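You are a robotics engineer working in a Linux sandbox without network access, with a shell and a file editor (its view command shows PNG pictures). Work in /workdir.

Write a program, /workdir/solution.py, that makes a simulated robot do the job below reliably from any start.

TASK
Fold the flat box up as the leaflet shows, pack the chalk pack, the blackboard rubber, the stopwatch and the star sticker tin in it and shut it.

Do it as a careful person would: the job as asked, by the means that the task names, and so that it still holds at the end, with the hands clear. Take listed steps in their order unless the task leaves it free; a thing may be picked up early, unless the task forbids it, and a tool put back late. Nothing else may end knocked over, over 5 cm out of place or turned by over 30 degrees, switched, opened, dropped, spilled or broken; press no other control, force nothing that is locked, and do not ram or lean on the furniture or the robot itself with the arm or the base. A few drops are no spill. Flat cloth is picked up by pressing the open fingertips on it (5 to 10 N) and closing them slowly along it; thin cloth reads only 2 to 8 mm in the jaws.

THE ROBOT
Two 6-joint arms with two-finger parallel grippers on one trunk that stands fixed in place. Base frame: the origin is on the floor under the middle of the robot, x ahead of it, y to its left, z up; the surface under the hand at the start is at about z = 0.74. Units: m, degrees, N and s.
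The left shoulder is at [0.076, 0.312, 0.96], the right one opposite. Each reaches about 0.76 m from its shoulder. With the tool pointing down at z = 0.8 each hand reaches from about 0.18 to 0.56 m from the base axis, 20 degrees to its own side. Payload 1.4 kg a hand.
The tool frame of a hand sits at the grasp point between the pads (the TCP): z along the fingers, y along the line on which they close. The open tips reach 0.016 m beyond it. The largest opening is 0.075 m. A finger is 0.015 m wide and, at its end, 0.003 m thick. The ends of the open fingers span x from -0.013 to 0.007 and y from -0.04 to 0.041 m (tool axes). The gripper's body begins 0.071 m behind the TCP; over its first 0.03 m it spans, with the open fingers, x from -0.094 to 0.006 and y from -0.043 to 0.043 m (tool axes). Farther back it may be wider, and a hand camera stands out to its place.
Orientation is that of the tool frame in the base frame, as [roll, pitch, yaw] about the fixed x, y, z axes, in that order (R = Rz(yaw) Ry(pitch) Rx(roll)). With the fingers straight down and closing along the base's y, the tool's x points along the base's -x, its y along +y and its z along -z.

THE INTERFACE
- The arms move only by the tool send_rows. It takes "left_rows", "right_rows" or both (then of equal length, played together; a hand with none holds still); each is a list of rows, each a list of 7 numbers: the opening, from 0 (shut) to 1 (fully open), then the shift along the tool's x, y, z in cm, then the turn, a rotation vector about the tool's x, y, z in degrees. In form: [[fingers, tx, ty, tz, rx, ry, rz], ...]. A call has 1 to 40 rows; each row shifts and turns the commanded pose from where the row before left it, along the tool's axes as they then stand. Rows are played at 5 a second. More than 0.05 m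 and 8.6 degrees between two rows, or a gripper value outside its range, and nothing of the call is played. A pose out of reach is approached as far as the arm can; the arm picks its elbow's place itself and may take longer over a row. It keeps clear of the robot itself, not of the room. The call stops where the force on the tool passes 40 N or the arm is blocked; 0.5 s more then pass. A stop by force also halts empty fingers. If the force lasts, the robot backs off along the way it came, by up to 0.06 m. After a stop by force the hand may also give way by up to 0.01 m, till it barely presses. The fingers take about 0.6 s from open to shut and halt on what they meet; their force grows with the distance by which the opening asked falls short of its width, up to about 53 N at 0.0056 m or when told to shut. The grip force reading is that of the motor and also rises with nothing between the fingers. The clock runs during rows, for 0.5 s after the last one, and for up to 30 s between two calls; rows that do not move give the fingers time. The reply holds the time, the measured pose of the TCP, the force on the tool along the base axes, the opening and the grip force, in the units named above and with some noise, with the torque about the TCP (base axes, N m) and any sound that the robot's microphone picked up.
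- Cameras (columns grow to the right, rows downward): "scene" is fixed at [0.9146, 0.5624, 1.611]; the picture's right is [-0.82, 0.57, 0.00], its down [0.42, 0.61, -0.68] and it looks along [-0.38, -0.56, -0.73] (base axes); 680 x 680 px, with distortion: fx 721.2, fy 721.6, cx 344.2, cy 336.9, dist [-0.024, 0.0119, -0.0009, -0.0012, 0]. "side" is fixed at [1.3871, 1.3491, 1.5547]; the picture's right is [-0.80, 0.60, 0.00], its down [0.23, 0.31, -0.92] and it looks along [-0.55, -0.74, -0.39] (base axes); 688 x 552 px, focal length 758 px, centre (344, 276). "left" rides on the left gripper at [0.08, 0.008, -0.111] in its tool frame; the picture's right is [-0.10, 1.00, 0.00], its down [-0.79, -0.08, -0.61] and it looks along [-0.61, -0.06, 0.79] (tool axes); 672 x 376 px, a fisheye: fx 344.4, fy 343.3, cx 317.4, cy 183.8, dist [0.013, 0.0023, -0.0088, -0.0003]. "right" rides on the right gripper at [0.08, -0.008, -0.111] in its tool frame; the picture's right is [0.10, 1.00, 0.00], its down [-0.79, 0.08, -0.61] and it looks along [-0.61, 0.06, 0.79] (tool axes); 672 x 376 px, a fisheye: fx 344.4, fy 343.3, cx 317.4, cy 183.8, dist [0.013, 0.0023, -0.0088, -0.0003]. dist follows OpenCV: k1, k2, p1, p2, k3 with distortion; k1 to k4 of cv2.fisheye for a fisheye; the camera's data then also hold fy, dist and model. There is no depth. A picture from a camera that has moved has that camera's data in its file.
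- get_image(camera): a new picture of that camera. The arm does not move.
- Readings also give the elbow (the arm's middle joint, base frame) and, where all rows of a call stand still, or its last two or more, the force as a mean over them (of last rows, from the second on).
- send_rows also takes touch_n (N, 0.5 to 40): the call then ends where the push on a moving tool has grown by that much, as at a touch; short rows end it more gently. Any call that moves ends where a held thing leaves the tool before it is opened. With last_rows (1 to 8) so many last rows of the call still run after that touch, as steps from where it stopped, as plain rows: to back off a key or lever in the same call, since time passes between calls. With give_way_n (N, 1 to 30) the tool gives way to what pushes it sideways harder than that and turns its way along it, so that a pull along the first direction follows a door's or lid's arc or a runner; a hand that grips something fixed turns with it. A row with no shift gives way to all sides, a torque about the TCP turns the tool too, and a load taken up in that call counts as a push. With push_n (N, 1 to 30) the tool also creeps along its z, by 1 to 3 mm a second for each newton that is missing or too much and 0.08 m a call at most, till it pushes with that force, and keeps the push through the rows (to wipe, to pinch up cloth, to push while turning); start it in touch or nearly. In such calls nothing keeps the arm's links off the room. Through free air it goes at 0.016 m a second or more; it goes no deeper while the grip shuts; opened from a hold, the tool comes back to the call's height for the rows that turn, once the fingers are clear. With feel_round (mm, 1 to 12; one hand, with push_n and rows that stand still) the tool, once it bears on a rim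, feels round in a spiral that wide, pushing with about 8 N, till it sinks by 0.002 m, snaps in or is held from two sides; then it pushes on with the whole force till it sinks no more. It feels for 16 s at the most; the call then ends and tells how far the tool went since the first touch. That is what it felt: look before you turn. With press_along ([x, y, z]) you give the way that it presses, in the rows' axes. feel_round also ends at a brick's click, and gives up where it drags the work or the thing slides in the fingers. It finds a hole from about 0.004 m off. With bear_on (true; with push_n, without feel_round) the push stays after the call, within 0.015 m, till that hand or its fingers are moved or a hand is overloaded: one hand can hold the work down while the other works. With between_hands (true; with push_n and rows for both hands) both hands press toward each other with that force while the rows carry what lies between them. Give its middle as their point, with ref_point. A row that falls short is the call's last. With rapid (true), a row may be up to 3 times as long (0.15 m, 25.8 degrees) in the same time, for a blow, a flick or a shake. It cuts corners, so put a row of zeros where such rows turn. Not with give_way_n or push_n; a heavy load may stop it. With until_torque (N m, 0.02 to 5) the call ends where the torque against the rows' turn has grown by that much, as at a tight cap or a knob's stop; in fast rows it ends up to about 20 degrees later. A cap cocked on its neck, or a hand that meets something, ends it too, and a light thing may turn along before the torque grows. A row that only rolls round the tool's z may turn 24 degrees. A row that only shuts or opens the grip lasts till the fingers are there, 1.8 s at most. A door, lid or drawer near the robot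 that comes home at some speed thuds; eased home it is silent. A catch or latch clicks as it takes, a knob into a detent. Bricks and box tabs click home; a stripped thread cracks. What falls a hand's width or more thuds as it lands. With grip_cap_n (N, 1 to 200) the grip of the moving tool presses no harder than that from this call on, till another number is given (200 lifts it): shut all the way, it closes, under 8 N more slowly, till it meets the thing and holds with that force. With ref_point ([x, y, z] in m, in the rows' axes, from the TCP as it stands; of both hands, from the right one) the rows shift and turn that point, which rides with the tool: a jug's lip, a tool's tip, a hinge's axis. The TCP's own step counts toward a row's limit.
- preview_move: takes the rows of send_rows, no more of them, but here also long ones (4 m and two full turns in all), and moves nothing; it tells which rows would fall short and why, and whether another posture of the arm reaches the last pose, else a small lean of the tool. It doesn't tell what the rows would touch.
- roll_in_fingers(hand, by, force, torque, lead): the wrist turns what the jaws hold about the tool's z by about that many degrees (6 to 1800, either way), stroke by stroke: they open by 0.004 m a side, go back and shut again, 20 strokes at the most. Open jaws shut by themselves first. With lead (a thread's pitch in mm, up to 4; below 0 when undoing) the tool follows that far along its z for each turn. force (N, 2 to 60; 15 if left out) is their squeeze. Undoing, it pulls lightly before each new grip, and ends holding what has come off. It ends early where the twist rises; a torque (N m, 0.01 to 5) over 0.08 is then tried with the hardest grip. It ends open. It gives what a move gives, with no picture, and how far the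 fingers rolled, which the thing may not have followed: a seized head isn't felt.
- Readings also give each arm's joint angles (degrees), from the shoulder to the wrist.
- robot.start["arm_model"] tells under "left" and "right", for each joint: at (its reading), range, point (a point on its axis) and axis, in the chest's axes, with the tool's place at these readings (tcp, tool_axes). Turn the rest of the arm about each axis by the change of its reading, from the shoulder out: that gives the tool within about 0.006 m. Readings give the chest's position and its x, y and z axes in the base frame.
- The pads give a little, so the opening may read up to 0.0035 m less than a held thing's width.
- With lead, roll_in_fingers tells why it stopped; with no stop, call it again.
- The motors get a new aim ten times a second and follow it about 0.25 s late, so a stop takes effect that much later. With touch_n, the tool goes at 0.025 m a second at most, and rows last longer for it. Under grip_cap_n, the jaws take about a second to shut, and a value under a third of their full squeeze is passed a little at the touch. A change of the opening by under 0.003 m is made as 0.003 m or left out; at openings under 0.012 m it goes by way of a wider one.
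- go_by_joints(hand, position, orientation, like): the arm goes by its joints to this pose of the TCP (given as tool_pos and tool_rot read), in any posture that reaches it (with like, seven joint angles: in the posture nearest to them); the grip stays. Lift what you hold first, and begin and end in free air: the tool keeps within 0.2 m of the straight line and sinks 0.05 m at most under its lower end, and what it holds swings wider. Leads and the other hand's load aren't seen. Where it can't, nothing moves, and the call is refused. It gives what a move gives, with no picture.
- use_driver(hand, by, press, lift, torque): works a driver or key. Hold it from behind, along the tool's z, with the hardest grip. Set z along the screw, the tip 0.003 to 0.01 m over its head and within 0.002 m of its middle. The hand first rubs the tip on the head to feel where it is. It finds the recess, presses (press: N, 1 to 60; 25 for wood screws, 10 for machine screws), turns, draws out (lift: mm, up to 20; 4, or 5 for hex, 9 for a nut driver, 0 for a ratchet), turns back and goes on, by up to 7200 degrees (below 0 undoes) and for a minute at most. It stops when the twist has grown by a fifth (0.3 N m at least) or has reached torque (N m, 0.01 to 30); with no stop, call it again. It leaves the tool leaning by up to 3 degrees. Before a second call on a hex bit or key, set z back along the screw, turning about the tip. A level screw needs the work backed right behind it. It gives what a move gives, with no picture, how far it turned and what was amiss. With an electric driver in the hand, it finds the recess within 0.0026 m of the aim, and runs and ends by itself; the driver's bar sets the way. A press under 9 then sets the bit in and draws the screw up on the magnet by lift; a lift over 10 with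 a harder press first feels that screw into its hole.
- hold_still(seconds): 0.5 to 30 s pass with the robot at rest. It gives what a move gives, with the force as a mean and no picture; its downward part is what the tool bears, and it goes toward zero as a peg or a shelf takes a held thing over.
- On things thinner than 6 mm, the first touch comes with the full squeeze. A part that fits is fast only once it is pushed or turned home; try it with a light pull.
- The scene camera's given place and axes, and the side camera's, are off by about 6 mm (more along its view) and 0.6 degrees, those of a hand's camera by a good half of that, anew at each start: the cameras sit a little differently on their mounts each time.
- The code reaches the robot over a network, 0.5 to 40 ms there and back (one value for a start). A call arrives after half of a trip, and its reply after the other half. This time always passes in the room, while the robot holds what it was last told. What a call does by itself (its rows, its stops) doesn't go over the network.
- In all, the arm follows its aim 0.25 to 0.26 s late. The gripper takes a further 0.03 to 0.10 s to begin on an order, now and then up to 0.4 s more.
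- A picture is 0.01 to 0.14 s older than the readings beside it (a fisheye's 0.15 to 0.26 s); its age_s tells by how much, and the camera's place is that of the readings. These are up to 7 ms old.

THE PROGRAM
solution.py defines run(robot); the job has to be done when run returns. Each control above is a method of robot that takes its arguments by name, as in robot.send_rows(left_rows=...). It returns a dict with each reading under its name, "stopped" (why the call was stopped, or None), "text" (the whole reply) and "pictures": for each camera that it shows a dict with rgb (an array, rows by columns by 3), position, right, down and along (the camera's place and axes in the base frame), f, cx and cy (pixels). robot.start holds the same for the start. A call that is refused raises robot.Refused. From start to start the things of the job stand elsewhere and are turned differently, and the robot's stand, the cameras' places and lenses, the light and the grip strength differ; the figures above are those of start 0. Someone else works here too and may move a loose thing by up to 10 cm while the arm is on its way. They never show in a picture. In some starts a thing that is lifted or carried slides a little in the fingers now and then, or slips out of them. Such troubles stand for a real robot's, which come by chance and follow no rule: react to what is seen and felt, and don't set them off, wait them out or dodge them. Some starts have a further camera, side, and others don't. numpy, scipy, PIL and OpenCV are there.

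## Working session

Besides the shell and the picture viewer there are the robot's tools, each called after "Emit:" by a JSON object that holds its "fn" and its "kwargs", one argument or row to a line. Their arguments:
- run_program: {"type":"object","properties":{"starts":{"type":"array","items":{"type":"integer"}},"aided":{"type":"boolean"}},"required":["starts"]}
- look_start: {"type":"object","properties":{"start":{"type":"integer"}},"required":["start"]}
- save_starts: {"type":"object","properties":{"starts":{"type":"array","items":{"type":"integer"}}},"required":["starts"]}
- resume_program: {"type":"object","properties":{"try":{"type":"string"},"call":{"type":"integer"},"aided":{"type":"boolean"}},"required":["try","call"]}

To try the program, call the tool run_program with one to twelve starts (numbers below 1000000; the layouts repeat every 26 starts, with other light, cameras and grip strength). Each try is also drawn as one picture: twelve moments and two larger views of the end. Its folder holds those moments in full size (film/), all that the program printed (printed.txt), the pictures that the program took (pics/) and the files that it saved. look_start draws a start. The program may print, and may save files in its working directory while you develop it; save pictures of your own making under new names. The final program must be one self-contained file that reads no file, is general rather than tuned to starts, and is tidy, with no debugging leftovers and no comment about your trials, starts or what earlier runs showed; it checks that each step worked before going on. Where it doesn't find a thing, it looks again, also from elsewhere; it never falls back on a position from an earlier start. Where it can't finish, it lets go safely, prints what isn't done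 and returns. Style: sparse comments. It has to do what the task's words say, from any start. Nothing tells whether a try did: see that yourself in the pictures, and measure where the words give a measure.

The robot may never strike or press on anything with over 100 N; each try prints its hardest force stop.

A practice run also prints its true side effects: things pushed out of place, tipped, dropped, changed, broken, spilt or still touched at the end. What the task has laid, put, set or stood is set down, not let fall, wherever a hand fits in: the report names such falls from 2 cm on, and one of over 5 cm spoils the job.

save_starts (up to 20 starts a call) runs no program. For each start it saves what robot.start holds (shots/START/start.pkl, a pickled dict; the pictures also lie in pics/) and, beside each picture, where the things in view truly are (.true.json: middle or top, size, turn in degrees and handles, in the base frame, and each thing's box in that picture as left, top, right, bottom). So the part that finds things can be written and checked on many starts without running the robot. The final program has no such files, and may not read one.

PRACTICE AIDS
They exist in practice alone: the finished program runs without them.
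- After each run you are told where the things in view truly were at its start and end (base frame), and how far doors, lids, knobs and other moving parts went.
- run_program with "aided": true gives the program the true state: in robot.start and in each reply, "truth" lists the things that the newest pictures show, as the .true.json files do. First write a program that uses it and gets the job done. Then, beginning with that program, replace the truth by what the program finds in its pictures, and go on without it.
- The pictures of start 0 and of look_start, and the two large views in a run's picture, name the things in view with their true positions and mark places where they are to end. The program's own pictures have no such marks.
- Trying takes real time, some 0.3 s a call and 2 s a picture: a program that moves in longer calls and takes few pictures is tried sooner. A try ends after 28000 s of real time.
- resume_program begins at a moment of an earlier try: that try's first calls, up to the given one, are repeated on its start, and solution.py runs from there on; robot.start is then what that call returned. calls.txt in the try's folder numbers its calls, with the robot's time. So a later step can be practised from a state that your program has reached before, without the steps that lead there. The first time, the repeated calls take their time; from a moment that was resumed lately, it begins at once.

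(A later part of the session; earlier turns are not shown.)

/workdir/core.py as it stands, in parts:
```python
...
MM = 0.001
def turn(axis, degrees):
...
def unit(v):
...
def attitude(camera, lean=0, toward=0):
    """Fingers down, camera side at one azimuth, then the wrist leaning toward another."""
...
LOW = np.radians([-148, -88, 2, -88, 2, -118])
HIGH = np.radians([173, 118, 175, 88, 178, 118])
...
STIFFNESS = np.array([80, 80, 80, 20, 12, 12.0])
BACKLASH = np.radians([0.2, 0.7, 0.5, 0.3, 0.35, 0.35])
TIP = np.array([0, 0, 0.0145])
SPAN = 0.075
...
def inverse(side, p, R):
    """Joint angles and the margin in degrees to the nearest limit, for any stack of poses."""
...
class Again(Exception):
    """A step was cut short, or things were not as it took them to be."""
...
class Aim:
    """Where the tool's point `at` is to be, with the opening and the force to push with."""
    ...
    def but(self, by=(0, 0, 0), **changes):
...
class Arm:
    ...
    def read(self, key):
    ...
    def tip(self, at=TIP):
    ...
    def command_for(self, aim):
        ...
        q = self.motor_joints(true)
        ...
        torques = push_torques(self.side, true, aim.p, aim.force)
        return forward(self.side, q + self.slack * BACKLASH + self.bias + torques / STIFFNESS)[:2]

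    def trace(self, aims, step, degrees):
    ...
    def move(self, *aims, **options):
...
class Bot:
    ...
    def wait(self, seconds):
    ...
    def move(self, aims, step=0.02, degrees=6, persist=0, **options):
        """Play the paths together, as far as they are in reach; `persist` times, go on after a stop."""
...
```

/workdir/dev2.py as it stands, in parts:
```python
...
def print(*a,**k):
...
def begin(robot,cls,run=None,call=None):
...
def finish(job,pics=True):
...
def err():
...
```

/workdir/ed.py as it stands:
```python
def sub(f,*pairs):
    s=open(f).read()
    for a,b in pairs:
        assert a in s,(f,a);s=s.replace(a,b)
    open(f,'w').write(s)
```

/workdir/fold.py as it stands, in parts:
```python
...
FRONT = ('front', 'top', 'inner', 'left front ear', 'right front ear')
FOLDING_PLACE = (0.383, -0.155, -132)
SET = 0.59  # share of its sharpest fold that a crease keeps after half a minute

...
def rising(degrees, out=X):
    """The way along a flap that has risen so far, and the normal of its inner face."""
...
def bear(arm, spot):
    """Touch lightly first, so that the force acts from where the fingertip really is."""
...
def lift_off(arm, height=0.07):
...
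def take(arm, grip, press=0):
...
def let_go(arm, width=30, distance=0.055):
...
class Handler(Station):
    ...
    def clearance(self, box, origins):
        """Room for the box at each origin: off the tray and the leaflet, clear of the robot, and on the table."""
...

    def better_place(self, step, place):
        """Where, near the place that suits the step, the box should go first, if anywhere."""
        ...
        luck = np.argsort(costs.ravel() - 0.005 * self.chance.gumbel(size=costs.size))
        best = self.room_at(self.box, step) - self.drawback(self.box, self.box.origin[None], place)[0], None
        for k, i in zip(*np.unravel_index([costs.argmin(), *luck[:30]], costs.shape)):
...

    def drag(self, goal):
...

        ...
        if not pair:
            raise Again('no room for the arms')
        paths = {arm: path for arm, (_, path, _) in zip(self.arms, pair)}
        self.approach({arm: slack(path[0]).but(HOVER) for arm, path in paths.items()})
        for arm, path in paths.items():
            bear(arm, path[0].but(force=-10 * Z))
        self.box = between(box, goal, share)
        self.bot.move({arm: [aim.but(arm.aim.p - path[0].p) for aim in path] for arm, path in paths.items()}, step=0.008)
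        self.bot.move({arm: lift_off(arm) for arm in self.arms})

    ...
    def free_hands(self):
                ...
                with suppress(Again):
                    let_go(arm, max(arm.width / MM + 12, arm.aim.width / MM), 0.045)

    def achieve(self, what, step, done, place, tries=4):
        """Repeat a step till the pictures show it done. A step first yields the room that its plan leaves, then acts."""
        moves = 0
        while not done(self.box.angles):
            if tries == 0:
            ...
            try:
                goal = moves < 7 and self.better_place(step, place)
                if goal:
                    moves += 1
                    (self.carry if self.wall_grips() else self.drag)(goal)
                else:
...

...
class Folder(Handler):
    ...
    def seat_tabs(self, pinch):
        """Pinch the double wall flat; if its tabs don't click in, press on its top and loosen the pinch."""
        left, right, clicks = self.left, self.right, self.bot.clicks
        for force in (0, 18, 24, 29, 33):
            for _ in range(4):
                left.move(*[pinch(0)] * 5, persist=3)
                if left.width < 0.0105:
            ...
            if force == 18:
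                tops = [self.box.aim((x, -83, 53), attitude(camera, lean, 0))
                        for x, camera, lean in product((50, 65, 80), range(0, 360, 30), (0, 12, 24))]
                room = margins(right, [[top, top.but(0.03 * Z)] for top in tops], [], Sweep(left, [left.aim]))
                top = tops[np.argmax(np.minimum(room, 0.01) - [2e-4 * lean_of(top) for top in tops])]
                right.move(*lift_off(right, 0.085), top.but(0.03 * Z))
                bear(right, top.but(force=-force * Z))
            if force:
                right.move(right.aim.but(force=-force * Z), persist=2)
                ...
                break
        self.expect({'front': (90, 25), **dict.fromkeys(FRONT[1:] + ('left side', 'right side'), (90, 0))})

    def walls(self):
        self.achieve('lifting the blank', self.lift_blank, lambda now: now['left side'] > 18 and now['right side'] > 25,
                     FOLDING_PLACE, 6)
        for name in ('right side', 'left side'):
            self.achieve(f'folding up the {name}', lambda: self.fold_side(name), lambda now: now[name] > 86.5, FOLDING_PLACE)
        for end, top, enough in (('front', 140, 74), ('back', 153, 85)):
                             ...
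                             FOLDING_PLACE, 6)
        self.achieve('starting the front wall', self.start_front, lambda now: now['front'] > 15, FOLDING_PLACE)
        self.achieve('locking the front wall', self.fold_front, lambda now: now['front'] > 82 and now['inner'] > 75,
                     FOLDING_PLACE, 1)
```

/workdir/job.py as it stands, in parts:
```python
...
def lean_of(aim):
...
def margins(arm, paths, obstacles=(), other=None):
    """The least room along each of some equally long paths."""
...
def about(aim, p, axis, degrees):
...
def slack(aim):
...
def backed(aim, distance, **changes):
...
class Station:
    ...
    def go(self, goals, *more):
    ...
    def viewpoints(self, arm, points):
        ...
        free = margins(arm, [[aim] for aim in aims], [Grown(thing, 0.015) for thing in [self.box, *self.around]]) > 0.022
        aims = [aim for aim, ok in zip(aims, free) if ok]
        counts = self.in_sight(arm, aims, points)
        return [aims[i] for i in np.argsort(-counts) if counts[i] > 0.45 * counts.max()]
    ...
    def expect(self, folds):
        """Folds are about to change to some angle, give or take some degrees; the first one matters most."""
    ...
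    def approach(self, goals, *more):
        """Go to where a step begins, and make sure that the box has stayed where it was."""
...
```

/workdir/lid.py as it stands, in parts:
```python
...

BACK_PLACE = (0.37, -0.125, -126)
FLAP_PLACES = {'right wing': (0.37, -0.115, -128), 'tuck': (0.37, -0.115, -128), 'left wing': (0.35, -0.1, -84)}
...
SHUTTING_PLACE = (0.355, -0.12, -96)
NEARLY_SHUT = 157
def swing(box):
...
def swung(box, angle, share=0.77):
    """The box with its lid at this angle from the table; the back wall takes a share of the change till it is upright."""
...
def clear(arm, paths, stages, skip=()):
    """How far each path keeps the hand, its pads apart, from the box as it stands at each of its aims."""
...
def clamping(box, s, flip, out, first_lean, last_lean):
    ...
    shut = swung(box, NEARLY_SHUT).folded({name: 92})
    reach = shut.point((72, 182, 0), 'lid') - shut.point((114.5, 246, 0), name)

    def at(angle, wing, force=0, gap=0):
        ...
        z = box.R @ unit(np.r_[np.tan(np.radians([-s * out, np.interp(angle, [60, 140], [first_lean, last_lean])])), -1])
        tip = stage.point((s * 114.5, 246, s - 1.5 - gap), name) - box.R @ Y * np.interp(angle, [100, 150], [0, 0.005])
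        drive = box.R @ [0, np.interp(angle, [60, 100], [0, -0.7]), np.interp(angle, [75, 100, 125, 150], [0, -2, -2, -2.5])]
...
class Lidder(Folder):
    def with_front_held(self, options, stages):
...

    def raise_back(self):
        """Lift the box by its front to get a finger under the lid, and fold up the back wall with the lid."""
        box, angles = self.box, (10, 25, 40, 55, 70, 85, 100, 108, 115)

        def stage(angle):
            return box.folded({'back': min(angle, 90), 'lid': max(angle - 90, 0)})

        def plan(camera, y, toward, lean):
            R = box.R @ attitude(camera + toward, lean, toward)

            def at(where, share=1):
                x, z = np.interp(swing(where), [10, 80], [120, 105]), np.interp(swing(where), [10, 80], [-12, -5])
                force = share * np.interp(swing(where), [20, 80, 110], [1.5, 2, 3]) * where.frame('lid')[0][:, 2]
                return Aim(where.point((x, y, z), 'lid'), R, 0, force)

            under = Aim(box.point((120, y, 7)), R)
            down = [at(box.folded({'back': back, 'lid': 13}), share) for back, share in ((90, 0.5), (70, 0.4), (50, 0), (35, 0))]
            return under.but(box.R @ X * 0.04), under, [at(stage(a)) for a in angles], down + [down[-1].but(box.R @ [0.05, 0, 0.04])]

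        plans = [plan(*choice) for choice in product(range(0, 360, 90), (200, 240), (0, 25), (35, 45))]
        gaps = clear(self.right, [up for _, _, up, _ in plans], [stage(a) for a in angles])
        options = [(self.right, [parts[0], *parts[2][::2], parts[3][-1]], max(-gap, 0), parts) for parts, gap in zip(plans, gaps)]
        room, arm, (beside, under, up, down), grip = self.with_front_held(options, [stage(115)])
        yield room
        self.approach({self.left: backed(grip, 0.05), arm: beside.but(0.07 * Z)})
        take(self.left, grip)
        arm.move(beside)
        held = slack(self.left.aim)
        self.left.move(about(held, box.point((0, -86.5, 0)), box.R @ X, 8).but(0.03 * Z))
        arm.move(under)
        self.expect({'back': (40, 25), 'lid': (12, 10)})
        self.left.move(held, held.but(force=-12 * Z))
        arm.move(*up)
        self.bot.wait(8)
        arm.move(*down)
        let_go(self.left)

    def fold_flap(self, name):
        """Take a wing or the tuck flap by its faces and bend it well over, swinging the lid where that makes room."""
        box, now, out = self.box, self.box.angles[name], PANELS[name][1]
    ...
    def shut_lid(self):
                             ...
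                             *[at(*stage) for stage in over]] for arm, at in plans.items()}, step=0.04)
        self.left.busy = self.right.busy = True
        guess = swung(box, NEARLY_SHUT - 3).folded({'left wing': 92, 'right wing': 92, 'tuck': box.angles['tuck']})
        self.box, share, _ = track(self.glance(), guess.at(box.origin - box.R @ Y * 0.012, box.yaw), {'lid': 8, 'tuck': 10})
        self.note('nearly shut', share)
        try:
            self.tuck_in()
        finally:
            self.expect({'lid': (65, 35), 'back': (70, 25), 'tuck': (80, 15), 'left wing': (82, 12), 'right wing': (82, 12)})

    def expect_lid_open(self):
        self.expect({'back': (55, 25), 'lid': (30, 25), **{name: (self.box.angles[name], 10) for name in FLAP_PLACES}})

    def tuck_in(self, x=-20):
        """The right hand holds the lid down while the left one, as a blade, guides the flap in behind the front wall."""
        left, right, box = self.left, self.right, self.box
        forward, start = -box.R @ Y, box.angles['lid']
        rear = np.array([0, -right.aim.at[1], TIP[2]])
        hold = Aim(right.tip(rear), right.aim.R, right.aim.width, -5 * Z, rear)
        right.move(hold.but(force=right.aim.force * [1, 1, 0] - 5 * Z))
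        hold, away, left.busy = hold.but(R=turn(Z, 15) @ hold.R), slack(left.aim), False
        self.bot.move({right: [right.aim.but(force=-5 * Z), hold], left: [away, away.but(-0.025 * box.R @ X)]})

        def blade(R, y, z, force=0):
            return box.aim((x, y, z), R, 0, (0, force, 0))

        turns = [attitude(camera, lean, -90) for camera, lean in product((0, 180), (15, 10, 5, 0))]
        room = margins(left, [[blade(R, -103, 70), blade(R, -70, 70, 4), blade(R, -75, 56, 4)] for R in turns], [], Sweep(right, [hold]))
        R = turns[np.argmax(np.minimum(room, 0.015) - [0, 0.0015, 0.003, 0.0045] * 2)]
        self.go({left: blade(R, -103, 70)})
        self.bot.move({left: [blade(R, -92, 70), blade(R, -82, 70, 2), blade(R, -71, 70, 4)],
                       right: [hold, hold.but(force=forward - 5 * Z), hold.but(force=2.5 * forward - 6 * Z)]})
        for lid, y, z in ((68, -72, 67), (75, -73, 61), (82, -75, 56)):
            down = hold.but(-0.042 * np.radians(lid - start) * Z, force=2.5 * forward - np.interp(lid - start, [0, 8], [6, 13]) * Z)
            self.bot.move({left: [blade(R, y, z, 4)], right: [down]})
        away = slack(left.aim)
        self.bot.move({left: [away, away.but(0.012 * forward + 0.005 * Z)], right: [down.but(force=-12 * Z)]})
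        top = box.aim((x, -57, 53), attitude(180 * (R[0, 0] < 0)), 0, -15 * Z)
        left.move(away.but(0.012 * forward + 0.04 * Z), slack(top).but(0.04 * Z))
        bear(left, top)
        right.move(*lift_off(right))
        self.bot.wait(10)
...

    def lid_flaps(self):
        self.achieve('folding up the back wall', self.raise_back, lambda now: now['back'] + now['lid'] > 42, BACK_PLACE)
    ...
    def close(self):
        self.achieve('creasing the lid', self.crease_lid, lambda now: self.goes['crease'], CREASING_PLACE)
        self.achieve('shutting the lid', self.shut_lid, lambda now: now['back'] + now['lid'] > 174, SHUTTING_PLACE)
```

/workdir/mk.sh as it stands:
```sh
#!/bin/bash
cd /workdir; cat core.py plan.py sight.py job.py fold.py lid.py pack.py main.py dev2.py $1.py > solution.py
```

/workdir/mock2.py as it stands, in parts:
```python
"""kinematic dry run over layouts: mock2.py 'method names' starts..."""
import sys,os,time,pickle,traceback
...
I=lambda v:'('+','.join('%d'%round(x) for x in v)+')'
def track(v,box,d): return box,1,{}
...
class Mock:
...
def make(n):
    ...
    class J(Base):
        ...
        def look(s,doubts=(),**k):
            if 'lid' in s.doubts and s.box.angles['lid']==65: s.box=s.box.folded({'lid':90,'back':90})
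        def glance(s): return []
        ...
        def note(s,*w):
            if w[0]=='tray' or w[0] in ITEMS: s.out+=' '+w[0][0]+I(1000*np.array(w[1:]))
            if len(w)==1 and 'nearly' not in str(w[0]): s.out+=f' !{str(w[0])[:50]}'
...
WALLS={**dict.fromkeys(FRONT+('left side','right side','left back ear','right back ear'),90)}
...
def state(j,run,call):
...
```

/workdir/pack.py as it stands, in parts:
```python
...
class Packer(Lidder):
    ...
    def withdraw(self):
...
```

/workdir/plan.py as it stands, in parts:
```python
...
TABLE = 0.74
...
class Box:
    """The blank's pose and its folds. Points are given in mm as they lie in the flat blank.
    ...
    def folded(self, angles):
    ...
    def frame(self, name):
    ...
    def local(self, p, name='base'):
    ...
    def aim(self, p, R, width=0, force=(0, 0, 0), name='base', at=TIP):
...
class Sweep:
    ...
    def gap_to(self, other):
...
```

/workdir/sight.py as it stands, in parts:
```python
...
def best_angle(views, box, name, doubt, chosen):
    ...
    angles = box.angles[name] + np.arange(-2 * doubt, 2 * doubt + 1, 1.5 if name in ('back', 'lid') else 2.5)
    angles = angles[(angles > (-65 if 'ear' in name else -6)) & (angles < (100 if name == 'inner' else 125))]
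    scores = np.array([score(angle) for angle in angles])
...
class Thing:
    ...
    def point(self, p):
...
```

```bash
cd /workdir
cat > p1.py <<'E'
from ed import sub
sub('core.py',("""        return forward(self.side, q + self.slack * BACKLASH + self.bias + torques / STIFFNESS)[:2]
""","""        q = q + self.slack * BACKLASH + self.bias + torques / STIFFNESS
        return forward(self.side, q + np.clip(np.clip(q, LOW, HIGH) - q, -0.12, 0.12))[:2]
"""))
sub('job.py',("""        aims = [aim for aim, ok in zip(aims, free) if ok]
""","""        aims = [aim for aim, ok in zip(aims, free) if ok and aim.p[0] > 0.2]
"""))
sub('sight.py',("""(angles < (100 if name == 'inner' else 125))]""","""(angles < {'inner': 100, 'back': 92, 'lid': 94}.get(name, 125))]"""))
sub('fold.py',
("FOLDING_PLACE = (0.383, -0.155, -132)\n","SIDES_PLACE, EARS_PLACE, FRONT_PLACE = (0.39, -0.15, -129), (0.385, -0.12, -151), (0.39, -0.135, -143)\n"),
("""    def better_place(self, step, place):""","""    def better_place(self, step, place, snags):"""),
("""self.box.origin[None], place)[0], None""","""self.box.origin[None], place)[0] - 0.003 * snags, None"""),
("""                    let_go(arm, max(arm.width / MM + 12, arm.aim.width / MM), 0.045)
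""","""                    let_go(arm, max(arm.width / MM + 12, arm.aim.width / MM), 0.045)
                    arm.move(arm.aim.but(Z * np.clip(0.86 - arm.aim.p[2], 0.02, 0.07)))
"""),
("""        moves = 0
        while not done""","""        moves = snags = self.goes['setback'] = 0
        while not done"""),
("""self.better_place(step, place)
                if goal:
                    moves += 1
""","""self.better_place(step, place, snags)
                if goal:
                    moves, snags = moves + 1, 0
"""),
("""                            raise Again('no room for the arms')
            except Again as reason:
                self.note(reason)
""","""                            raise Again('no room for the arms')
                    self.goes['setback'] += 1
            except Again as reason:
                self.note(reason)
                self.goes['setback'] += 1
                snags += 1
"""),
("""        left, right, clicks = self.left, self.right, self.bot.clicks
        for force""","""        left, right, clicks = self.left, self.right, self.bot.clicks
        self.expect({'front': (90, 25), **dict.fromkeys(FRONT[1:] + ('left side', 'right side'), (90, 0))})
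        left.busy = True
        for force"""),
("""                tops = [self.box.aim((x, -83, 53), attitude(camera, lean, 0))
                        for x, camera, lean in product((50, 65, 80), range(0, 360, 30), (0, 12, 24))]
                room = margins(right, [[top, top.but(0.03 * Z)] for top in tops], [], Sweep(left, [left.aim]))
                top = tops[np.argmax(np.minimum(room, 0.01) - [2e-4 * lean_of(top) for top in tops])]
                right.move(*lift_off(right, 0.085), top.but(0.03 * Z))
                bear(right, top.but(force=-force * Z))
""","""                bear(right, self.over_front_wall().but(force=-force * Z))
"""),
("""                break
        self.expect({'front': (90, 25), **dict.fromkeys(FRONT[1:] + ('left side', 'right side'), (90, 0))})
""","""                break

    def over_front_wall(self):
        \"\"\"Take the right hand's fingertips to where they lie across the top of the wall that the left hand pinches.\"\"\"
        left, right = self.left, self.right
        right.move(*lift_off(right, 0.085))
        self.box = self.box.at(self.box.point((0, self.box.local(left.tip())[1] + 84.5, 0)), self.box.yaw)
        choices = list(product((50, 65, 80), (90, 270), (0, 15, -15, 30, -30, 45, -45), (0, 12, 24)))
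        tops = [self.box.aim((x, -83, 53), attitude(camera + skew, lean, 0)) for x, camera, skew, lean in choices]
        room = margins(right, [[top, top.but(0.03 * Z)] for top in tops], [], Sweep(left, [left.aim]))
        top = tops[np.argmax(np.minimum(room, 0.01) - [1e-4 * abs(skew) + 2e-4 * lean for _, _, skew, lean in choices])]
        self.go({right: top.but(0.03 * Z)})
        return top
"""),
("""                     FOLDING_PLACE, 6)
        for name in ('right side', 'left side'):""","""                     SIDES_PLACE, 6)
        for name in ('right side', 'left side'):"""),
("now[name] > 86.5, FOLDING_PLACE)","now[name] > 86.5, SIDES_PLACE)"),
("""                             FOLDING_PLACE, 6)""","""                             EARS_PLACE, 6)"""),
("now['front'] > 15, FOLDING_PLACE)","now['front'] > 15, FRONT_PLACE)"),
("                     FOLDING_PLACE, 1)","                     FRONT_PLACE, 3)"),
)
s=open('lid.py').read()
a=s.index("    def raise_back(self):");b=s.index("    def fold_flap(")
s=s[:a]+'''    def raise_back(self):
        """Lift the box by its front to get a finger under a wing, and fold up the back wall with the lid."""
        box = self.box
        ups = [box.folded({'back': min(a, 90), 'lid': max(a - 90, 0)}) for a in np.linspace(min(swing(box) + 23, 50), 115, 9)]
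        downs = [box.folded({'back': back, 'lid': 13}) for back in (90, 70, 50, 37)]

        def plan(flip, y, lean):
            z = -box.R @ rising(90 - lean)[0]

            def at(stage, force=0):
                across = unit(np.cross(stage.frame('lid')[0][:, 1], z))
                R = np.column_stack([np.cross(flip * across, z), flip * across, z])
                return Aim(stage.point((138, y, 0), 'lid') + 0.04 * z, R, SPAN, force * across, TIP - flip * Y * SPAN / 2)

            up = [at(ups[0])] + [at(stage, 3) for stage in ups]
            down = [at(stage, force) for stage, force in zip(downs, (1.5, 1, 0, 0))]
            return up[0].but(box.R @ X * 0.042), up, down + [backed(down[-1], 0.07)]

        options = []
        for flip, y, lean in product((1, -1), (210, 240), (48, 42, 35)):
            beside, up, down = parts = plan(flip, y, lean)
            gap = clear(self.right, [up[1:]], ups, ['right wing'])[0]
            options.append((self.right, [beside, *up[1::2], down[-1]], max(-gap, 0) + 4e-4 * (48 - lean), parts))
        room, arm, (beside, up, down), grip = self.with_front_held(options, ups[-1:])
        yield room
        self.approach({self.left: backed(grip, 0.05), arm: beside.but(0.05 * Z)})
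        take(self.left, grip)
        arm.move(beside)
        held = slack(self.left.aim)
        self.left.move(about(held, box.point((0, -86.5, 0)), box.R @ X, 8).but(0.03 * Z))
        arm.move(up[0])
        self.expect({'back': (40, 25), 'lid': (12, 10)})
        self.left.move(held, held.but(force=-12 * Z))
        arm.move(*up)
        self.bot.wait(8)
        arm.move(*down)
        let_go(self.left)

'''+s[b:]
a=s.index("        self.left.busy = self.right.busy = True\n        guess");b=s.index("    def lid_flaps(")
s=s[:a]+'''        self.left.busy = self.right.busy = True
        nearly_shut = swung(box, NEARLY_SHUT - 3).folded({'left wing': 90, 'right wing': 90})
        self.box = nearly_shut.at(box.origin - box.R @ Y * 0.012, box.yaw)
        try:
            self.tuck_in(self.hold_lid())
        finally:
            self.expect({'tuck': (65, 25), 'lid': (70, 30), 'back': (75, 25), 'left wing': (84, 8), 'right wing': (84, 8)})

    def expect_lid_open(self):
        self.expect({'back': (55, 25), 'lid': (30, 25), **{name: (self.box.angles[name], 10) for name in FLAP_PLACES}})

    def watch_lid(self, **doubts):
        box, share, _ = track(self.glance(), self.box, doubts)
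        self.note('lid', share)
        if share > 0.5:
            self.box = box

    def hold_lid(self):
        """Take the fingertips off the wings; the right hand's other finger stays on the lid."""
        left, right = self.left, self.right
        rear = np.array([0, -right.aim.at[1], TIP[2]])
        hold = Aim(right.tip(rear), right.aim.R, right.aim.width, -4 * Z, rear)
        right.move(hold.but(force=right.aim.force * [1, 1, 0] - 4 * Z))
        hold, away, left.busy = hold.but(R=turn(Z, 15) @ hold.R), slack(left.aim), False
        self.bot.move({right: [right.aim.but(force=-4 * Z), hold], left: [away, away.but(-0.025 * self.box.R @ X)]})
        self.watch_lid(lid=8, tuck=10)
        return hold

    def tuck_in(self, hold):
        """The left hand's fingertip bends the flap in and draws it down behind the front wall; then the lid is pressed home."""
        left, right, forward = self.left, self.right, -self.box.R @ Y

        def stage(lid, tuck=110):
            return self.box.folded({'back': 90, 'lid': lid, 'tuck': tuck})

        def guide(x, R, box, force=0):
            corner = TIP + X * np.interp(R[1, 0], [0, 0.2], [0, 0.007])
            return Aim(box.point((x, 326.5, -2), 'tuck'), box.R @ R, 0, -force * forward, corner)

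        def holding(lid, force, push=0):
            rise = (np.cos(np.radians(lid)) * 0.064 + 0.054 + TABLE - hold.p[2]) * Z
            return hold.but(rise, force=push * forward - force * Z)

        choices = [(x, attitude(camera, lean, -90))
                   for x, camera, lean in product((-20, -45), range(0, 181, 30), (16, 23, 30))]
        paths = [[guide(*choice, stage(66, 72)).but(0.02 * forward), *[guide(*choice, stage(a), 7) for a in (66, 79)]] for choice in choices]
        room = margins(left, paths, self.around, Sweep(right, [hold, holding(80, 8, 4)]))
        best = np.argmax(np.minimum(room, 0.015) - [2e-4 * abs(lean_of(path[0]) - 23) for path in paths])
        self.note('guide', room[best], lean_of(paths[best][0]) / 1000, best / 1000)
        for attempt in range(3):
            right.move(holding(65, 4))
            self.go({left: paths[best][0]})
            self.watch_lid(lid=8, back=5, tuck=12)
            start, tuck = min(swing(self.box) - 90, 74), self.box.angles['tuck']
            left.move(guide(*choices[best], stage(start, tuck)).but(0.008 * forward))
            for force in (6, 9, 12):
                self.bot.move({left: [guide(*choices[best], stage(start), force)], right: [holding(65, 2 + force / 2, force / 2)]}, step=0.008)
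                if (left.tip(left.aim.at) - left.aim.p) @ forward < 0.004:
                    break
            for lid in np.linspace(start, 79, 4)[1:]:
                self.bot.move({left: [guide(*choices[best], stage(lid), force)], right: [holding(lid, 8, force / 2)]}, step=0.008)
            away = slack(left.aim)
            self.bot.move({left: [away.but(0.004 * forward), away.but(0.02 * forward + 0.02 * Z)], right: [holding(82, 8, 1)]}, step=0.008)
            self.box = stage(82, 75)
            self.watch_lid(lid=6, back=3, tuck=20)
            if swing(self.box) > 168 and self.box.angles['tuck'] > 82:
                break
        else:
            raise Again('the flap stays outside')
        right.move(holding(90, 12, 2), holding(92, 20, 2))
        self.bot.wait(15)
        right.move(*lift_off(right))

'''+s[b:]
s=s.replace("shut.point((72, 182, 0), 'lid') - shut.point((114.5, 246, 0), name)","shut.point((72, 200, 0), 'lid') - shut.point((114.5, 264, 0), name)").replace("(s * 114.5, 246, s - 1.5 - gap)","(s * 114.5, 264, s - 1.5 - gap)")
s=s.replace("lambda now: now['back'] + now['lid'] > 174, SHUTTING_PLACE)","lambda now: now['back'] + now['lid'] > 176 and now['tuck'] > 76,\n                     SHUTTING_PLACE)")
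open('lid.py','w').write(s)
sub('mock2.py',("if 'lid' in s.doubts and s.box.angles['lid']==65: s.box=s.box.folded({'lid':90,'back':90})","if 'lid' in s.doubts and s.box.angles['lid']==70: s.box=s.box.folded({'lid':90,'back':90,'tuck':88})\n        def watch_lid(s,**d):\n            if d['tuck']==20: s.box=s.box.folded({'tuck':90})"),
("w[0]=='tray' or","w[0] in('tray','guide') or"))
E
python p1.py && export OMP_NUM_THREADS=1 OPENBLAS_NUM_THREADS=1 && time python sc.py back sh
```

```text
back
 -120 | -16 -17  -7  -6 |  -1  -3   6   9 |  16  13  20  18
 -132 | -29 -30 -31 -20 | -16 -17 -20 -11 |  -1  -2   1   2
 -144 | -31 -37 -38 -40 | -21 -27 -29 -26 |  -9 -14 -16 -62
 -156 | -21 -32 -39 -48 | -14 -25 -33 -36 |  -5 -15 -21 -24
sh
  -70 | -73 -51 -38 -35 |-194-172-159-155 |-324-302-289-286
  -85 |  25  22  23  21 | -57 -49 -50 -60 |-179-170-171-182
 -100 |  30  23  26  25 |  23  22  21  23 | -25 -16 -35 -56
 -115 |  23  24  27  19 |  27  27 -24 -93 |   6 -67-111-117
 -130 | -14  -0 -89-115 | -51-112-119-119 |-102-109-115-125

real	0m6.971s
user	0m9.781s
sys	0m0.130s
```

```bash
cd /workdir && export OMP_NUM_THREADS=1 OPENBLAS_NUM_THREADS=1 && cat > t9.py <<'E'
import sys;sys.argv=['','']
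from mock2 import *
j=make(6);j.tray=TRAY.at((.9,.9,.74),0);j.table.inset[:]=1;j.table.clearance[:]=1
def tw(options,stages):
    for arm,path,cost,_ in options:
        S=Sweep(arm,path);q=inverse(-1,np.array([a.tcp for a in path]),np.array([a.R for a in path]))[0];i=S.room.argmin()
        print(I(S.room*1000),round(cost*1000),I(np.degrees(q[i])))
    raise SystemExit
j.with_front_held=tw
j.box=Box([.37,-.125,.74],-126).folded(WALLS);next(j.raise_back())
E
python t9.py
```

```text
(74,74,68,37,2,-24,73) 1 (-4,-10,163,-3,51,-79)
(76,76,74,45,9,-19,79) 12 (-1,-11,160,3,57,-82)
(77,77,83,54,16,-12,88) 21 (2,-10,157,10,63,-86)
(82,79,81,49,10,-21,82) 0 (-2,-22,162,8,52,-77)
(87,87,90,56,17,-15,90) 6 (1,-21,159,14,58,-79)
(89,89,98,65,24,-9,83) 17 (4,-19,155,20,64,-83)
(-120,-108,-98,-45,-9,-11,-59) 0 (-26,31,132,6,43,178)
(-122,-104,-105,-52,-6,-7,-73) 2 (-23,29,131,9,49,-179)
(-113,-98,-116,-64,-1,-1,-91) 5 (-13,18,135,12,58,177)
(-117,-112,-95,-43,-5,-14,-58) 0 (-26,32,124,13,43,177)
(-124,-108,-102,-50,-1,-9,-72) 2 (-24,31,123,16,49,180)
(-116,-102,-113,-61,5,-2,-89) 5 (-21,30,121,19,56,-176)
```

```bash
cd /workdir && export OMP_NUM_THREADS=1 OPENBLAS_NUM_THREADS=1 && cat > p1.py <<'E'
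from ed import sub
sub('lid.py',("""        def plan(flip, y, lean):
            z = -box.R @ rising(90 - lean)[0]

            def at(stage, force=0):
                across = unit(np.cross(stage.frame('lid')[0][:, 1], z))
                R = np.column_stack([np.cross(flip * across, z), flip * across, z])
                return Aim(stage.point((138, y, 0), 'lid') + 0.04 * z, R, SPAN, force * across, TIP - flip * Y * SPAN / 2)
""","""        def plan(y, lean, trail):
            def at(stage, force=0):
                z = box.R @ attitude(0, lean, np.interp(swing(stage), [65, 115], [0, trail]))[:, 2]
                _, along, inward = stage.frame('lid')[0].T
                across = unit(np.cross(along, z))
                tip = stage.point((138, y, 0), 'lid') + 0.04 * (z - max(z @ inward, 0) * inward)
                return Aim(tip, np.column_stack([np.cross(across, z), across, z]), SPAN, force * across, TIP - Y * SPAN / 2)
"""),
("""        for flip, y, lean in product((1, -1), (210, 240), (48, 42, 35)):
            beside, up, down = parts = plan(flip, y, lean)""","""        for y, lean, trail in product((210, 240), (48, 42), (0, 15, 30)):
            beside, up, down = parts = plan(y, lean, trail)"""),
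("[beside, *up[1::2], down[-1]], max(-gap, 0) + 4e-4 * (48 - lean), parts)","[beside, *up[1::2], down[-1]], max(-gap, 0) + 4e-4 * (48 - lean) + 1e-4 * trail, parts)"))
E
python p1.py; python t9.py; python sc.py back
```

```text
(74,74,68,37,3,-19,73) 0 (-6,-9,160,0,50,-81)
(74,74,68,39,13,5,73) 2 (-12,-1,149,23,43,-106)
(74,74,68,40,26,-20,73) 3 (-16,10,135,46,43,-129)
(76,76,74,45,9,-13,79) 7 (-3,-9,157,6,56,-84)
(76,76,74,46,17,7,79) 9 (-10,-2,148,25,49,-106)
(76,76,74,47,27,-13,79) 12 (-13,7,136,43,48,-125)
(82,79,81,49,10,-16,82) 0 (-4,-20,159,10,51,-79)
(82,79,81,50,21,6,82) 2 (-11,-9,148,30,43,-104)
(82,79,81,52,32,-17,82) 3 (-15,3,135,51,43,-127)
(87,87,90,56,17,-10,90) 3 (-1,-19,156,16,57,-82)
(87,87,90,57,25,9,90) 6 (-8,-10,147,32,49,-103)
(87,87,90,58,34,-10,90) 8 (-12,0,136,49,48,-123)
back
 -120 |   3   8  -2  -6 |  20  14  15   8 |  20  19  20  17
 -132 |  -1   5  -4 -11 |  15  12   8  -1 |  20  17  20  13
 -144 | -19 -18  -7 -16 |  -6  -6   4   3 |  10   8  17 -62
 -156 | -22 -32 -30 -18 | -15 -25 -17 -12 |  -5  -7  -4  -2
```

```bash
cd /workdir && export OMP_NUM_THREADS=1 OPENBLAS_NUM_THREADS=1 && sed -i 's/BACK_PLACE = (0.37, -0.125, -126)/BACK_PLACE = (0.388, -0.12, -124)/' lid.py && cat > x5.py <<'E'
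def run(robot):
    global VERBOSE
    job=begin(robot,Packer,'074_start14',949);VERBOSE=True
    try: job.close();job.withdraw()
    except Exception: print(err())
    finally: finish(job)
E
./mk.sh x5 && timeout 200 python mock2.py "state(j,'074_start14',949);j.close()" 14; (python mock2.py 'j.walls();j.lid_flaps()' > v/mock_a.txt 2>&1 &)
```

```text
14: |cl |sl g(-8,23,40) 9(343,-120,272) [44c 1e 1s]
```

```bash
cd /workdir && export OMP_NUM_THREADS=1 OPENBLAS_NUM_THREADS=1 && cat > t9.py <<'E'
import sys;sys.argv=['','']
import mock2
from mock2 import *
j=make(14);state(j,'074_start14',949)
m0=mock2.margins
def m(arm,paths,obs=(),other=None):
    if len(paths)==42:
        for k,(path,c) in enumerate(zip(paths,product((-20,-45),range(0,181,30),(16,23,30)))):
            if k<21:
                S=Sweep(arm,path);q=inverse(1,path[1].tcp,path[1].R)[0];print(c,I(S.room*1000),I(S.gap_to(other)*1000),I(np.degrees(q)))
    return m0(arm,paths,obs,other)
mock2.margins=m
j.close();print(j.out)
E
python t9.py
```

```text
(-20, 0, 16) (-87,-79,-80) (38,23,7) (66,32,97,45,105,157)
(-20, 0, 23) (-92,-83,-85) (32,33,23) (68,31,101,40,112,159)
(-20, 0, 30) (-96,-87,-88) (30,40,41) (71,30,104,36,119,161)
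(-20, 30, 16) (-94,-102,-101) (52,10,-6) (69,31,100,43,105,-170)
(-20, 30, 23) (-89,-98,-96) (49,23,10) (72,31,103,39,112,-167)
(-20, 30, 30) (-84,-94,-92) (50,34,26) (74,31,106,35,119,-165)
(-20, 60, 16) (-27,-36,-35) (31,6,-19) (72,34,96,45,105,-136)
(-20, 60, 23) (-22,-32,-31) (30,15,-5) (75,34,99,41,112,-134)
(-20, 60, 30) (-18,-28,-27) (32,27,10) (77,35,102,37,119,-132)
(-20, 90, 16) (8,21,-7) (6,28,15) (74,39,88,49,106,-104)
(-20, 90, 23) (0,7,-14) (5,20,21) (77,39,91,44,113,-102)
(-20, 90, 30) (-9,-6,-21) (9,17,29) (79,40,94,41,120,-100)
(-20, 120, 16) (11,25,-6) (-19,14,19) (74,45,78,53,106,-74)
(-20, 120, 23) (3,9,-13) (-21,3,10) (76,45,82,49,113,-72)
(-20, 120, 30) (-6,-7,-19) (-17,-4,8) (79,45,84,45,120,-71)
(-20, 150, 16) (23,46,22) (-30,-2,21) (72,50,68,58,105,-46)
(-20, 150, 23) (11,32,12) (-35,2,7) (75,49,72,54,112,-44)
(-20, 150, 30) (-5,19,2) (-38,-10,-2) (77,49,75,50,119,-43)
(-20, 180, 16) (42,62,60) (-11,-12,11) (70,51,64,60,105,-19)
(-20, 180, 23) (33,70,48) (-28,-2,19) (72,49,69,55,112,-17)
(-20, 180, 30) (14,58,36) (-35,5,10) (74,48,73,51,119,-16)
 |cl |sl g(-8,23,40) 9(343,-120,272)
```

```bash
cd /workdir && export OMP_NUM_THREADS=1 OPENBLAS_NUM_THREADS=1 && python - <<'E'
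from ed import sub
sub('lid.py',("product((-20, -45), range(0, 181, 30), (16, 23, 30))","product((-30, -45, -60), range(90, 181, 15), (16, 22, 28))"),
("""        best = np.argmax(np.minimum(room, 0.015) - [2e-4 * abs(lean_of(path[0]) - 23) for path in paths])""","""        best = np.argmax(np.minimum(room, 0.015) + [5e-5 * x - 2e-4 * abs(lean_of(path[0]) - 22) for (x, _), path in zip(choices, paths)])"""))
E
./mk.sh x5; python mock2.py "state(j,'074_start14',949);j.close()" 14; cat v/mock_a.txt
```

```text
14: |cl |sl g(6,16,54) 9(343,-120,272) [44c 1e 1s]
0: |lbd 14(380,-140,-129) |rs 20 |ls 17 |rfec 20(385,-120,-151) |lfec 16(395,-110,-157) |rbe 20 |lbe 20 |fwc 13(390,-135,-143) |fw 19(387,-131,-143) |bwc 17(388,-120,-124) |rw 20 |tc 20(370,-115,-128) |lwc 17(350,-100,-84) [470c 35e 24s]
```

Emit:
{"fn": "resume_program", "kwargs": {
  "try": "074_start14",
  "call": 949,
  "aided": true
}}

```text
start 14: the program ran to its end; ended at 1481 s after 91 calls; force stops 0; side effects: none; picture: runs/075_start14/film.png
truly, at the start (base frame, m): flat box middle [0.364, -0.112, 0.741], turned -132.0 degrees; chalk pack middle [0.488, 0.113, 0.754], turned 51.0 degrees; flat box inside top [0.366, -0.113, 0.743], turned -132.0 degrees; blackboard rubber middle [0.558, 0.051, 0.754], turned 44.0 degrees; stopwatch middle [0.563, 0.197, 0.753], turned 58.0 degrees; star sticker tin middle [0.633, 0.132, 0.753], turned 33.0 degrees; flat box front wall middle [0.282, -0.038, 0.741], turned to -0.0 degrees (shut 90.0, open 0.0); flat box right side middle [0.28, -0.206, 0.741], turned to 0.0 degrees (shut 90.0, open 0.0); flat box wall top middle [0.261, -0.019, 0.741], turned to -0.0 degrees (shut 90.0, open 0.0); flat box left front ear middle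 [0.365, 0.057, 0.741], turned to -0.0 degrees (shut 90.0, open 0.0); flat box right front ear middle [0.196, -0.131, 0.741], turned to -0.0 degrees (shut 90.0, open 0.0); flat box inner wall middle [0.241, -0.001, 0.741], turned to -0.0 degrees (shut 90.0, open 0.0); flat box back wall middle [0.447, -0.187, 0.741], turned to -0.0 degrees (shut 90.0, open 0.0); flat box left side middle [0.449, -0.018, 0.741], turned to 0.0 degrees (shut 90.0, open 0.0); flat box right back ear middle [0.362, -0.28, 0.741], turned to 0.0 degrees (shut 90.0, open 0.0); desk things tray middle [0.558, 0.119, 0.746], turned 48.0 degrees
truly, at the end (base frame, m): flat box middle [0.369, -0.116, 0.741], turned -93.0 degrees; chalk pack middle [0.343, -0.074, 0.753], turned -92.0 degrees; flat box inside top [0.371, -0.116, 0.743], turned -93.0 degrees; blackboard rubber middle [0.403, -0.095, 0.753], turned 88.0 degrees; stopwatch middle [0.338, -0.162, 0.752], turned -11.0 degrees; star sticker tin middle [0.401, -0.173, 0.752], turned -8.0 degrees; flat box wall top middle [0.286, -0.112, 0.791], turned to 83.5 degrees (shut 90.0, open 0.0); flat box lid flap middle [0.278, -0.112, 0.79], turned to 46.0 degrees (shut 90.0, open 0.0); flat box left front ear middle [0.289, -0.04, 0.766], turned to 89.6 degrees (shut 90.0, open 0.0); flat box lid middle [0.374, -0.116, 0.797], turned to 85.0 degrees (shut 90.0, open 0.0); flat box inner wall middle [0.29, -0.112, 0.767], turned to 95.6 degrees (shut 90.0, open 0.0); flat box left lid wing middle [0.374, -0.018, 0.778], turned to 87.9 degrees (shut 90.0, open 0.0); flat box front wall middle [0.282, -0.112, 0.766], turned to 89.5 degrees (shut 90.0, open 0.0); flat box left side middle [0.374, -0.015, 0.766], turned to 90.1 degrees (shut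 90.0, open 0.0); flat box right back ear middle [0.449, -0.194, 0.766], turned to 90.2 degrees (shut 90.0, open 0.0); flat box right lid wing middle [0.365, -0.213, 0.778], turned to 88.0 degrees (shut 90.0, open 0.0)
truly, parts that move: flat box front wall turns from 90 (shut) to 0 (open) degrees: -0 at the start, -1.8 to 90.7 on the way, 89.5 at the end; flat box right side turns from 90 (shut) to 0 (open) degrees: 0 at the start, 0 to 150 on the way, 90.2 at the end; flat box wall top turns from 90 (shut) to 0 (open) degrees: -0 at the start, -0.1 to 98.6 on the way, 83.5 at the end; flat box left front ear turns from 90 (shut) to 0 (open) degrees: -0 at the start, -76.3 to 138.7 on the way, 89.6 at the end; flat box right front ear turns from 90 (shut) to 0 (open) degrees: -0 at the start, -42.1 to 140 on the way, 89.6 at the end; flat box inner wall turns from 90 (shut) to 0 (open) degrees: -0 at the start, -0 to 99.4 on the way, 95.6 at the end; flat box back wall turns from 90 (shut) to 0 (open) degrees: -0 at the start, -2.2 to 90.5 on the way, 90.5 at the end; flat box left side turns from 90 (shut) to 0 (open) degrees: 0 at the start, 0 to 160.1 on the way, 90.1 at the end
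 (130,192,178) F(0,-14,-3) w71
  . #961 d(1,1)+1 lid=65 Lw=91 Rw=100 |l (-98,-45,87) F(-1,3,2) w0 |r (94,-44,91) F(4,1,6) w71
  . #963 d(0,13)+1 Rw=99 |l (-99,-34,86) F(-3,2,3) w0 |r (71,34,81) F(8,4,2) w71
  . #965 d(0,13)+1 |l (-128,-32,84) F(4,3,0) w0 |r (73,34,78) F(1,-5,3) w71
    lid 715
    guide 12 16 51
  . #972 d(4,3)-1 |r (78,22,78) F(0,-5,2) w71
  . #974 d(4,3)-1 |l (-129,-37,202) F(-1,-1,-2) w0 |r (78,22,78) F(1,-4,3) w71
  . #976 d(4,3)-1 |l (-99,-97,203) F(3,3,-1) w0 |r (78,22,78) F(1,-4,3) w71
  . #978 d(4,3)-1 |l (-57,-112,111) F(-1,0,2) w0 |r (78,22,78) F(-1,-4,3) w71
    lid 739
  . #985 d(3,2)-1 lid=66 |l (-64,-95,96) F(-4,-2,0) w0 |r (76,21,78) F(0,-3,4) w71
  . #987 d(3,14)-7 lid=77 tk=74 |l (-65,-53,95) F(-9,-4,0) w0 |r (78,17,74) F(0,1,2) w71
  . #989 d(3,14)-8 lid=82 tk=62 |l (-61,-49,85) F(0,-1,3) w0 |r (79,8,63) F(0,1,4) w71
  . #991 d(3,14)-8 lid=83 tk=58 |l (-62,-50,75) F(0,0,1) w0 |r (79,8,61) F(0,1,6) w71
  . #993 d(4,14)-8 lid=85 tk=44 |l (-62,-51,68) F(0,0,4) w0 |r (78,8,58) F(-1,3,7) w71
    left hand : row 1, 2, 3, 4, 5 (row 1:  meet the robot's body [('(73,42,90,42,107,-61)', -12, 40), ('(5,33,103,56,81,54)', 65, 35)] ['(72,42,90,42,107,-62)', '(5,33,103,56,81,54)']
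  . #996 d(4,14)-8 lid=85 tk=43 Rw=88 |l (-63,-62,111) F(0,1,-2) w13 |r (78,8,58) F(0,1,9) w71
  . #998 d(4,14)-8 lid=85 tk=43 Rw=88 |l (-63,-63,129) F(-1,0,-2) w13 |r (78,8,58) F(0,2,8) w71
  . #1000 d(-1,15)-7 lid=85 tk=46 Rw=88 |r (84,17,100) F(-1,-1,-3) w75
  . #1002 d(-1,15)-7 lid=85 tk=46 Lw=88 Rw=88 |r (83,16,120) F(0,0,-2) w75
  . #1009 d(3,1)-0 B=90 lid=85 tk=46 Rw=88 |l (-225,-53,204) F(3,3,1) w13
  . #1011 d(3,1)-0 B=90 lid=85 tk=46 Rw=88 |l (-385,-19,205) F(0,2,1) w13
  . #1013 d(3,1)-0 B=90 lid=85 tk=46 Rw=88 |r (160,2,203) F(1,5,1) w75
  . #1016 d(4,1)-0 lid=85 tk=46 Lw=88 Rw=88 |r (-36,-154,194) F(-1,2,2) w75
  . #1020 d(3,2)-0 B=90 lid=85 tk=46 Rw=88 |r (161,1,204) F(-1,-2,-3) w75
  . #1022 d(3,2)-1 lid=85 tk=46 Rw=88 |l (31,-129,190) F(-10,-4,-3) w13
  . #1026 d(3,2)-0 B=90 lid=85 tk=46 Rw=88 |l (-386,-18,203) F(2,5,1) w13
  . #1028 d(3,2)-1 lid=85 tk=46 Lw=88 Rw=88 |r (-32,-30,200) F(5,-2,-3) w75
  . #1032 d(3,2)-0 B=90 lid=85 tk=46 Rw=88 |r (160,2,203) F(0,0,0) w75
  . #1034 d(3,2)-1 lid=85 tk=46 Lw=88 Rw=88 |l (-58,-77,184) F(-8,-6,-3) w13
  . #1038 d(3,2)-1 lid=85 tk=46 Lw=88 Rw=88 |r (117,121,198) F(-1,-6,-3) w75
GiveUp('the box is out of sight')
real s 1969 {'preview_move': 39, 'send_rows': 84, 'hold_still': 12, 'get_image': 16} cpu 58
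```

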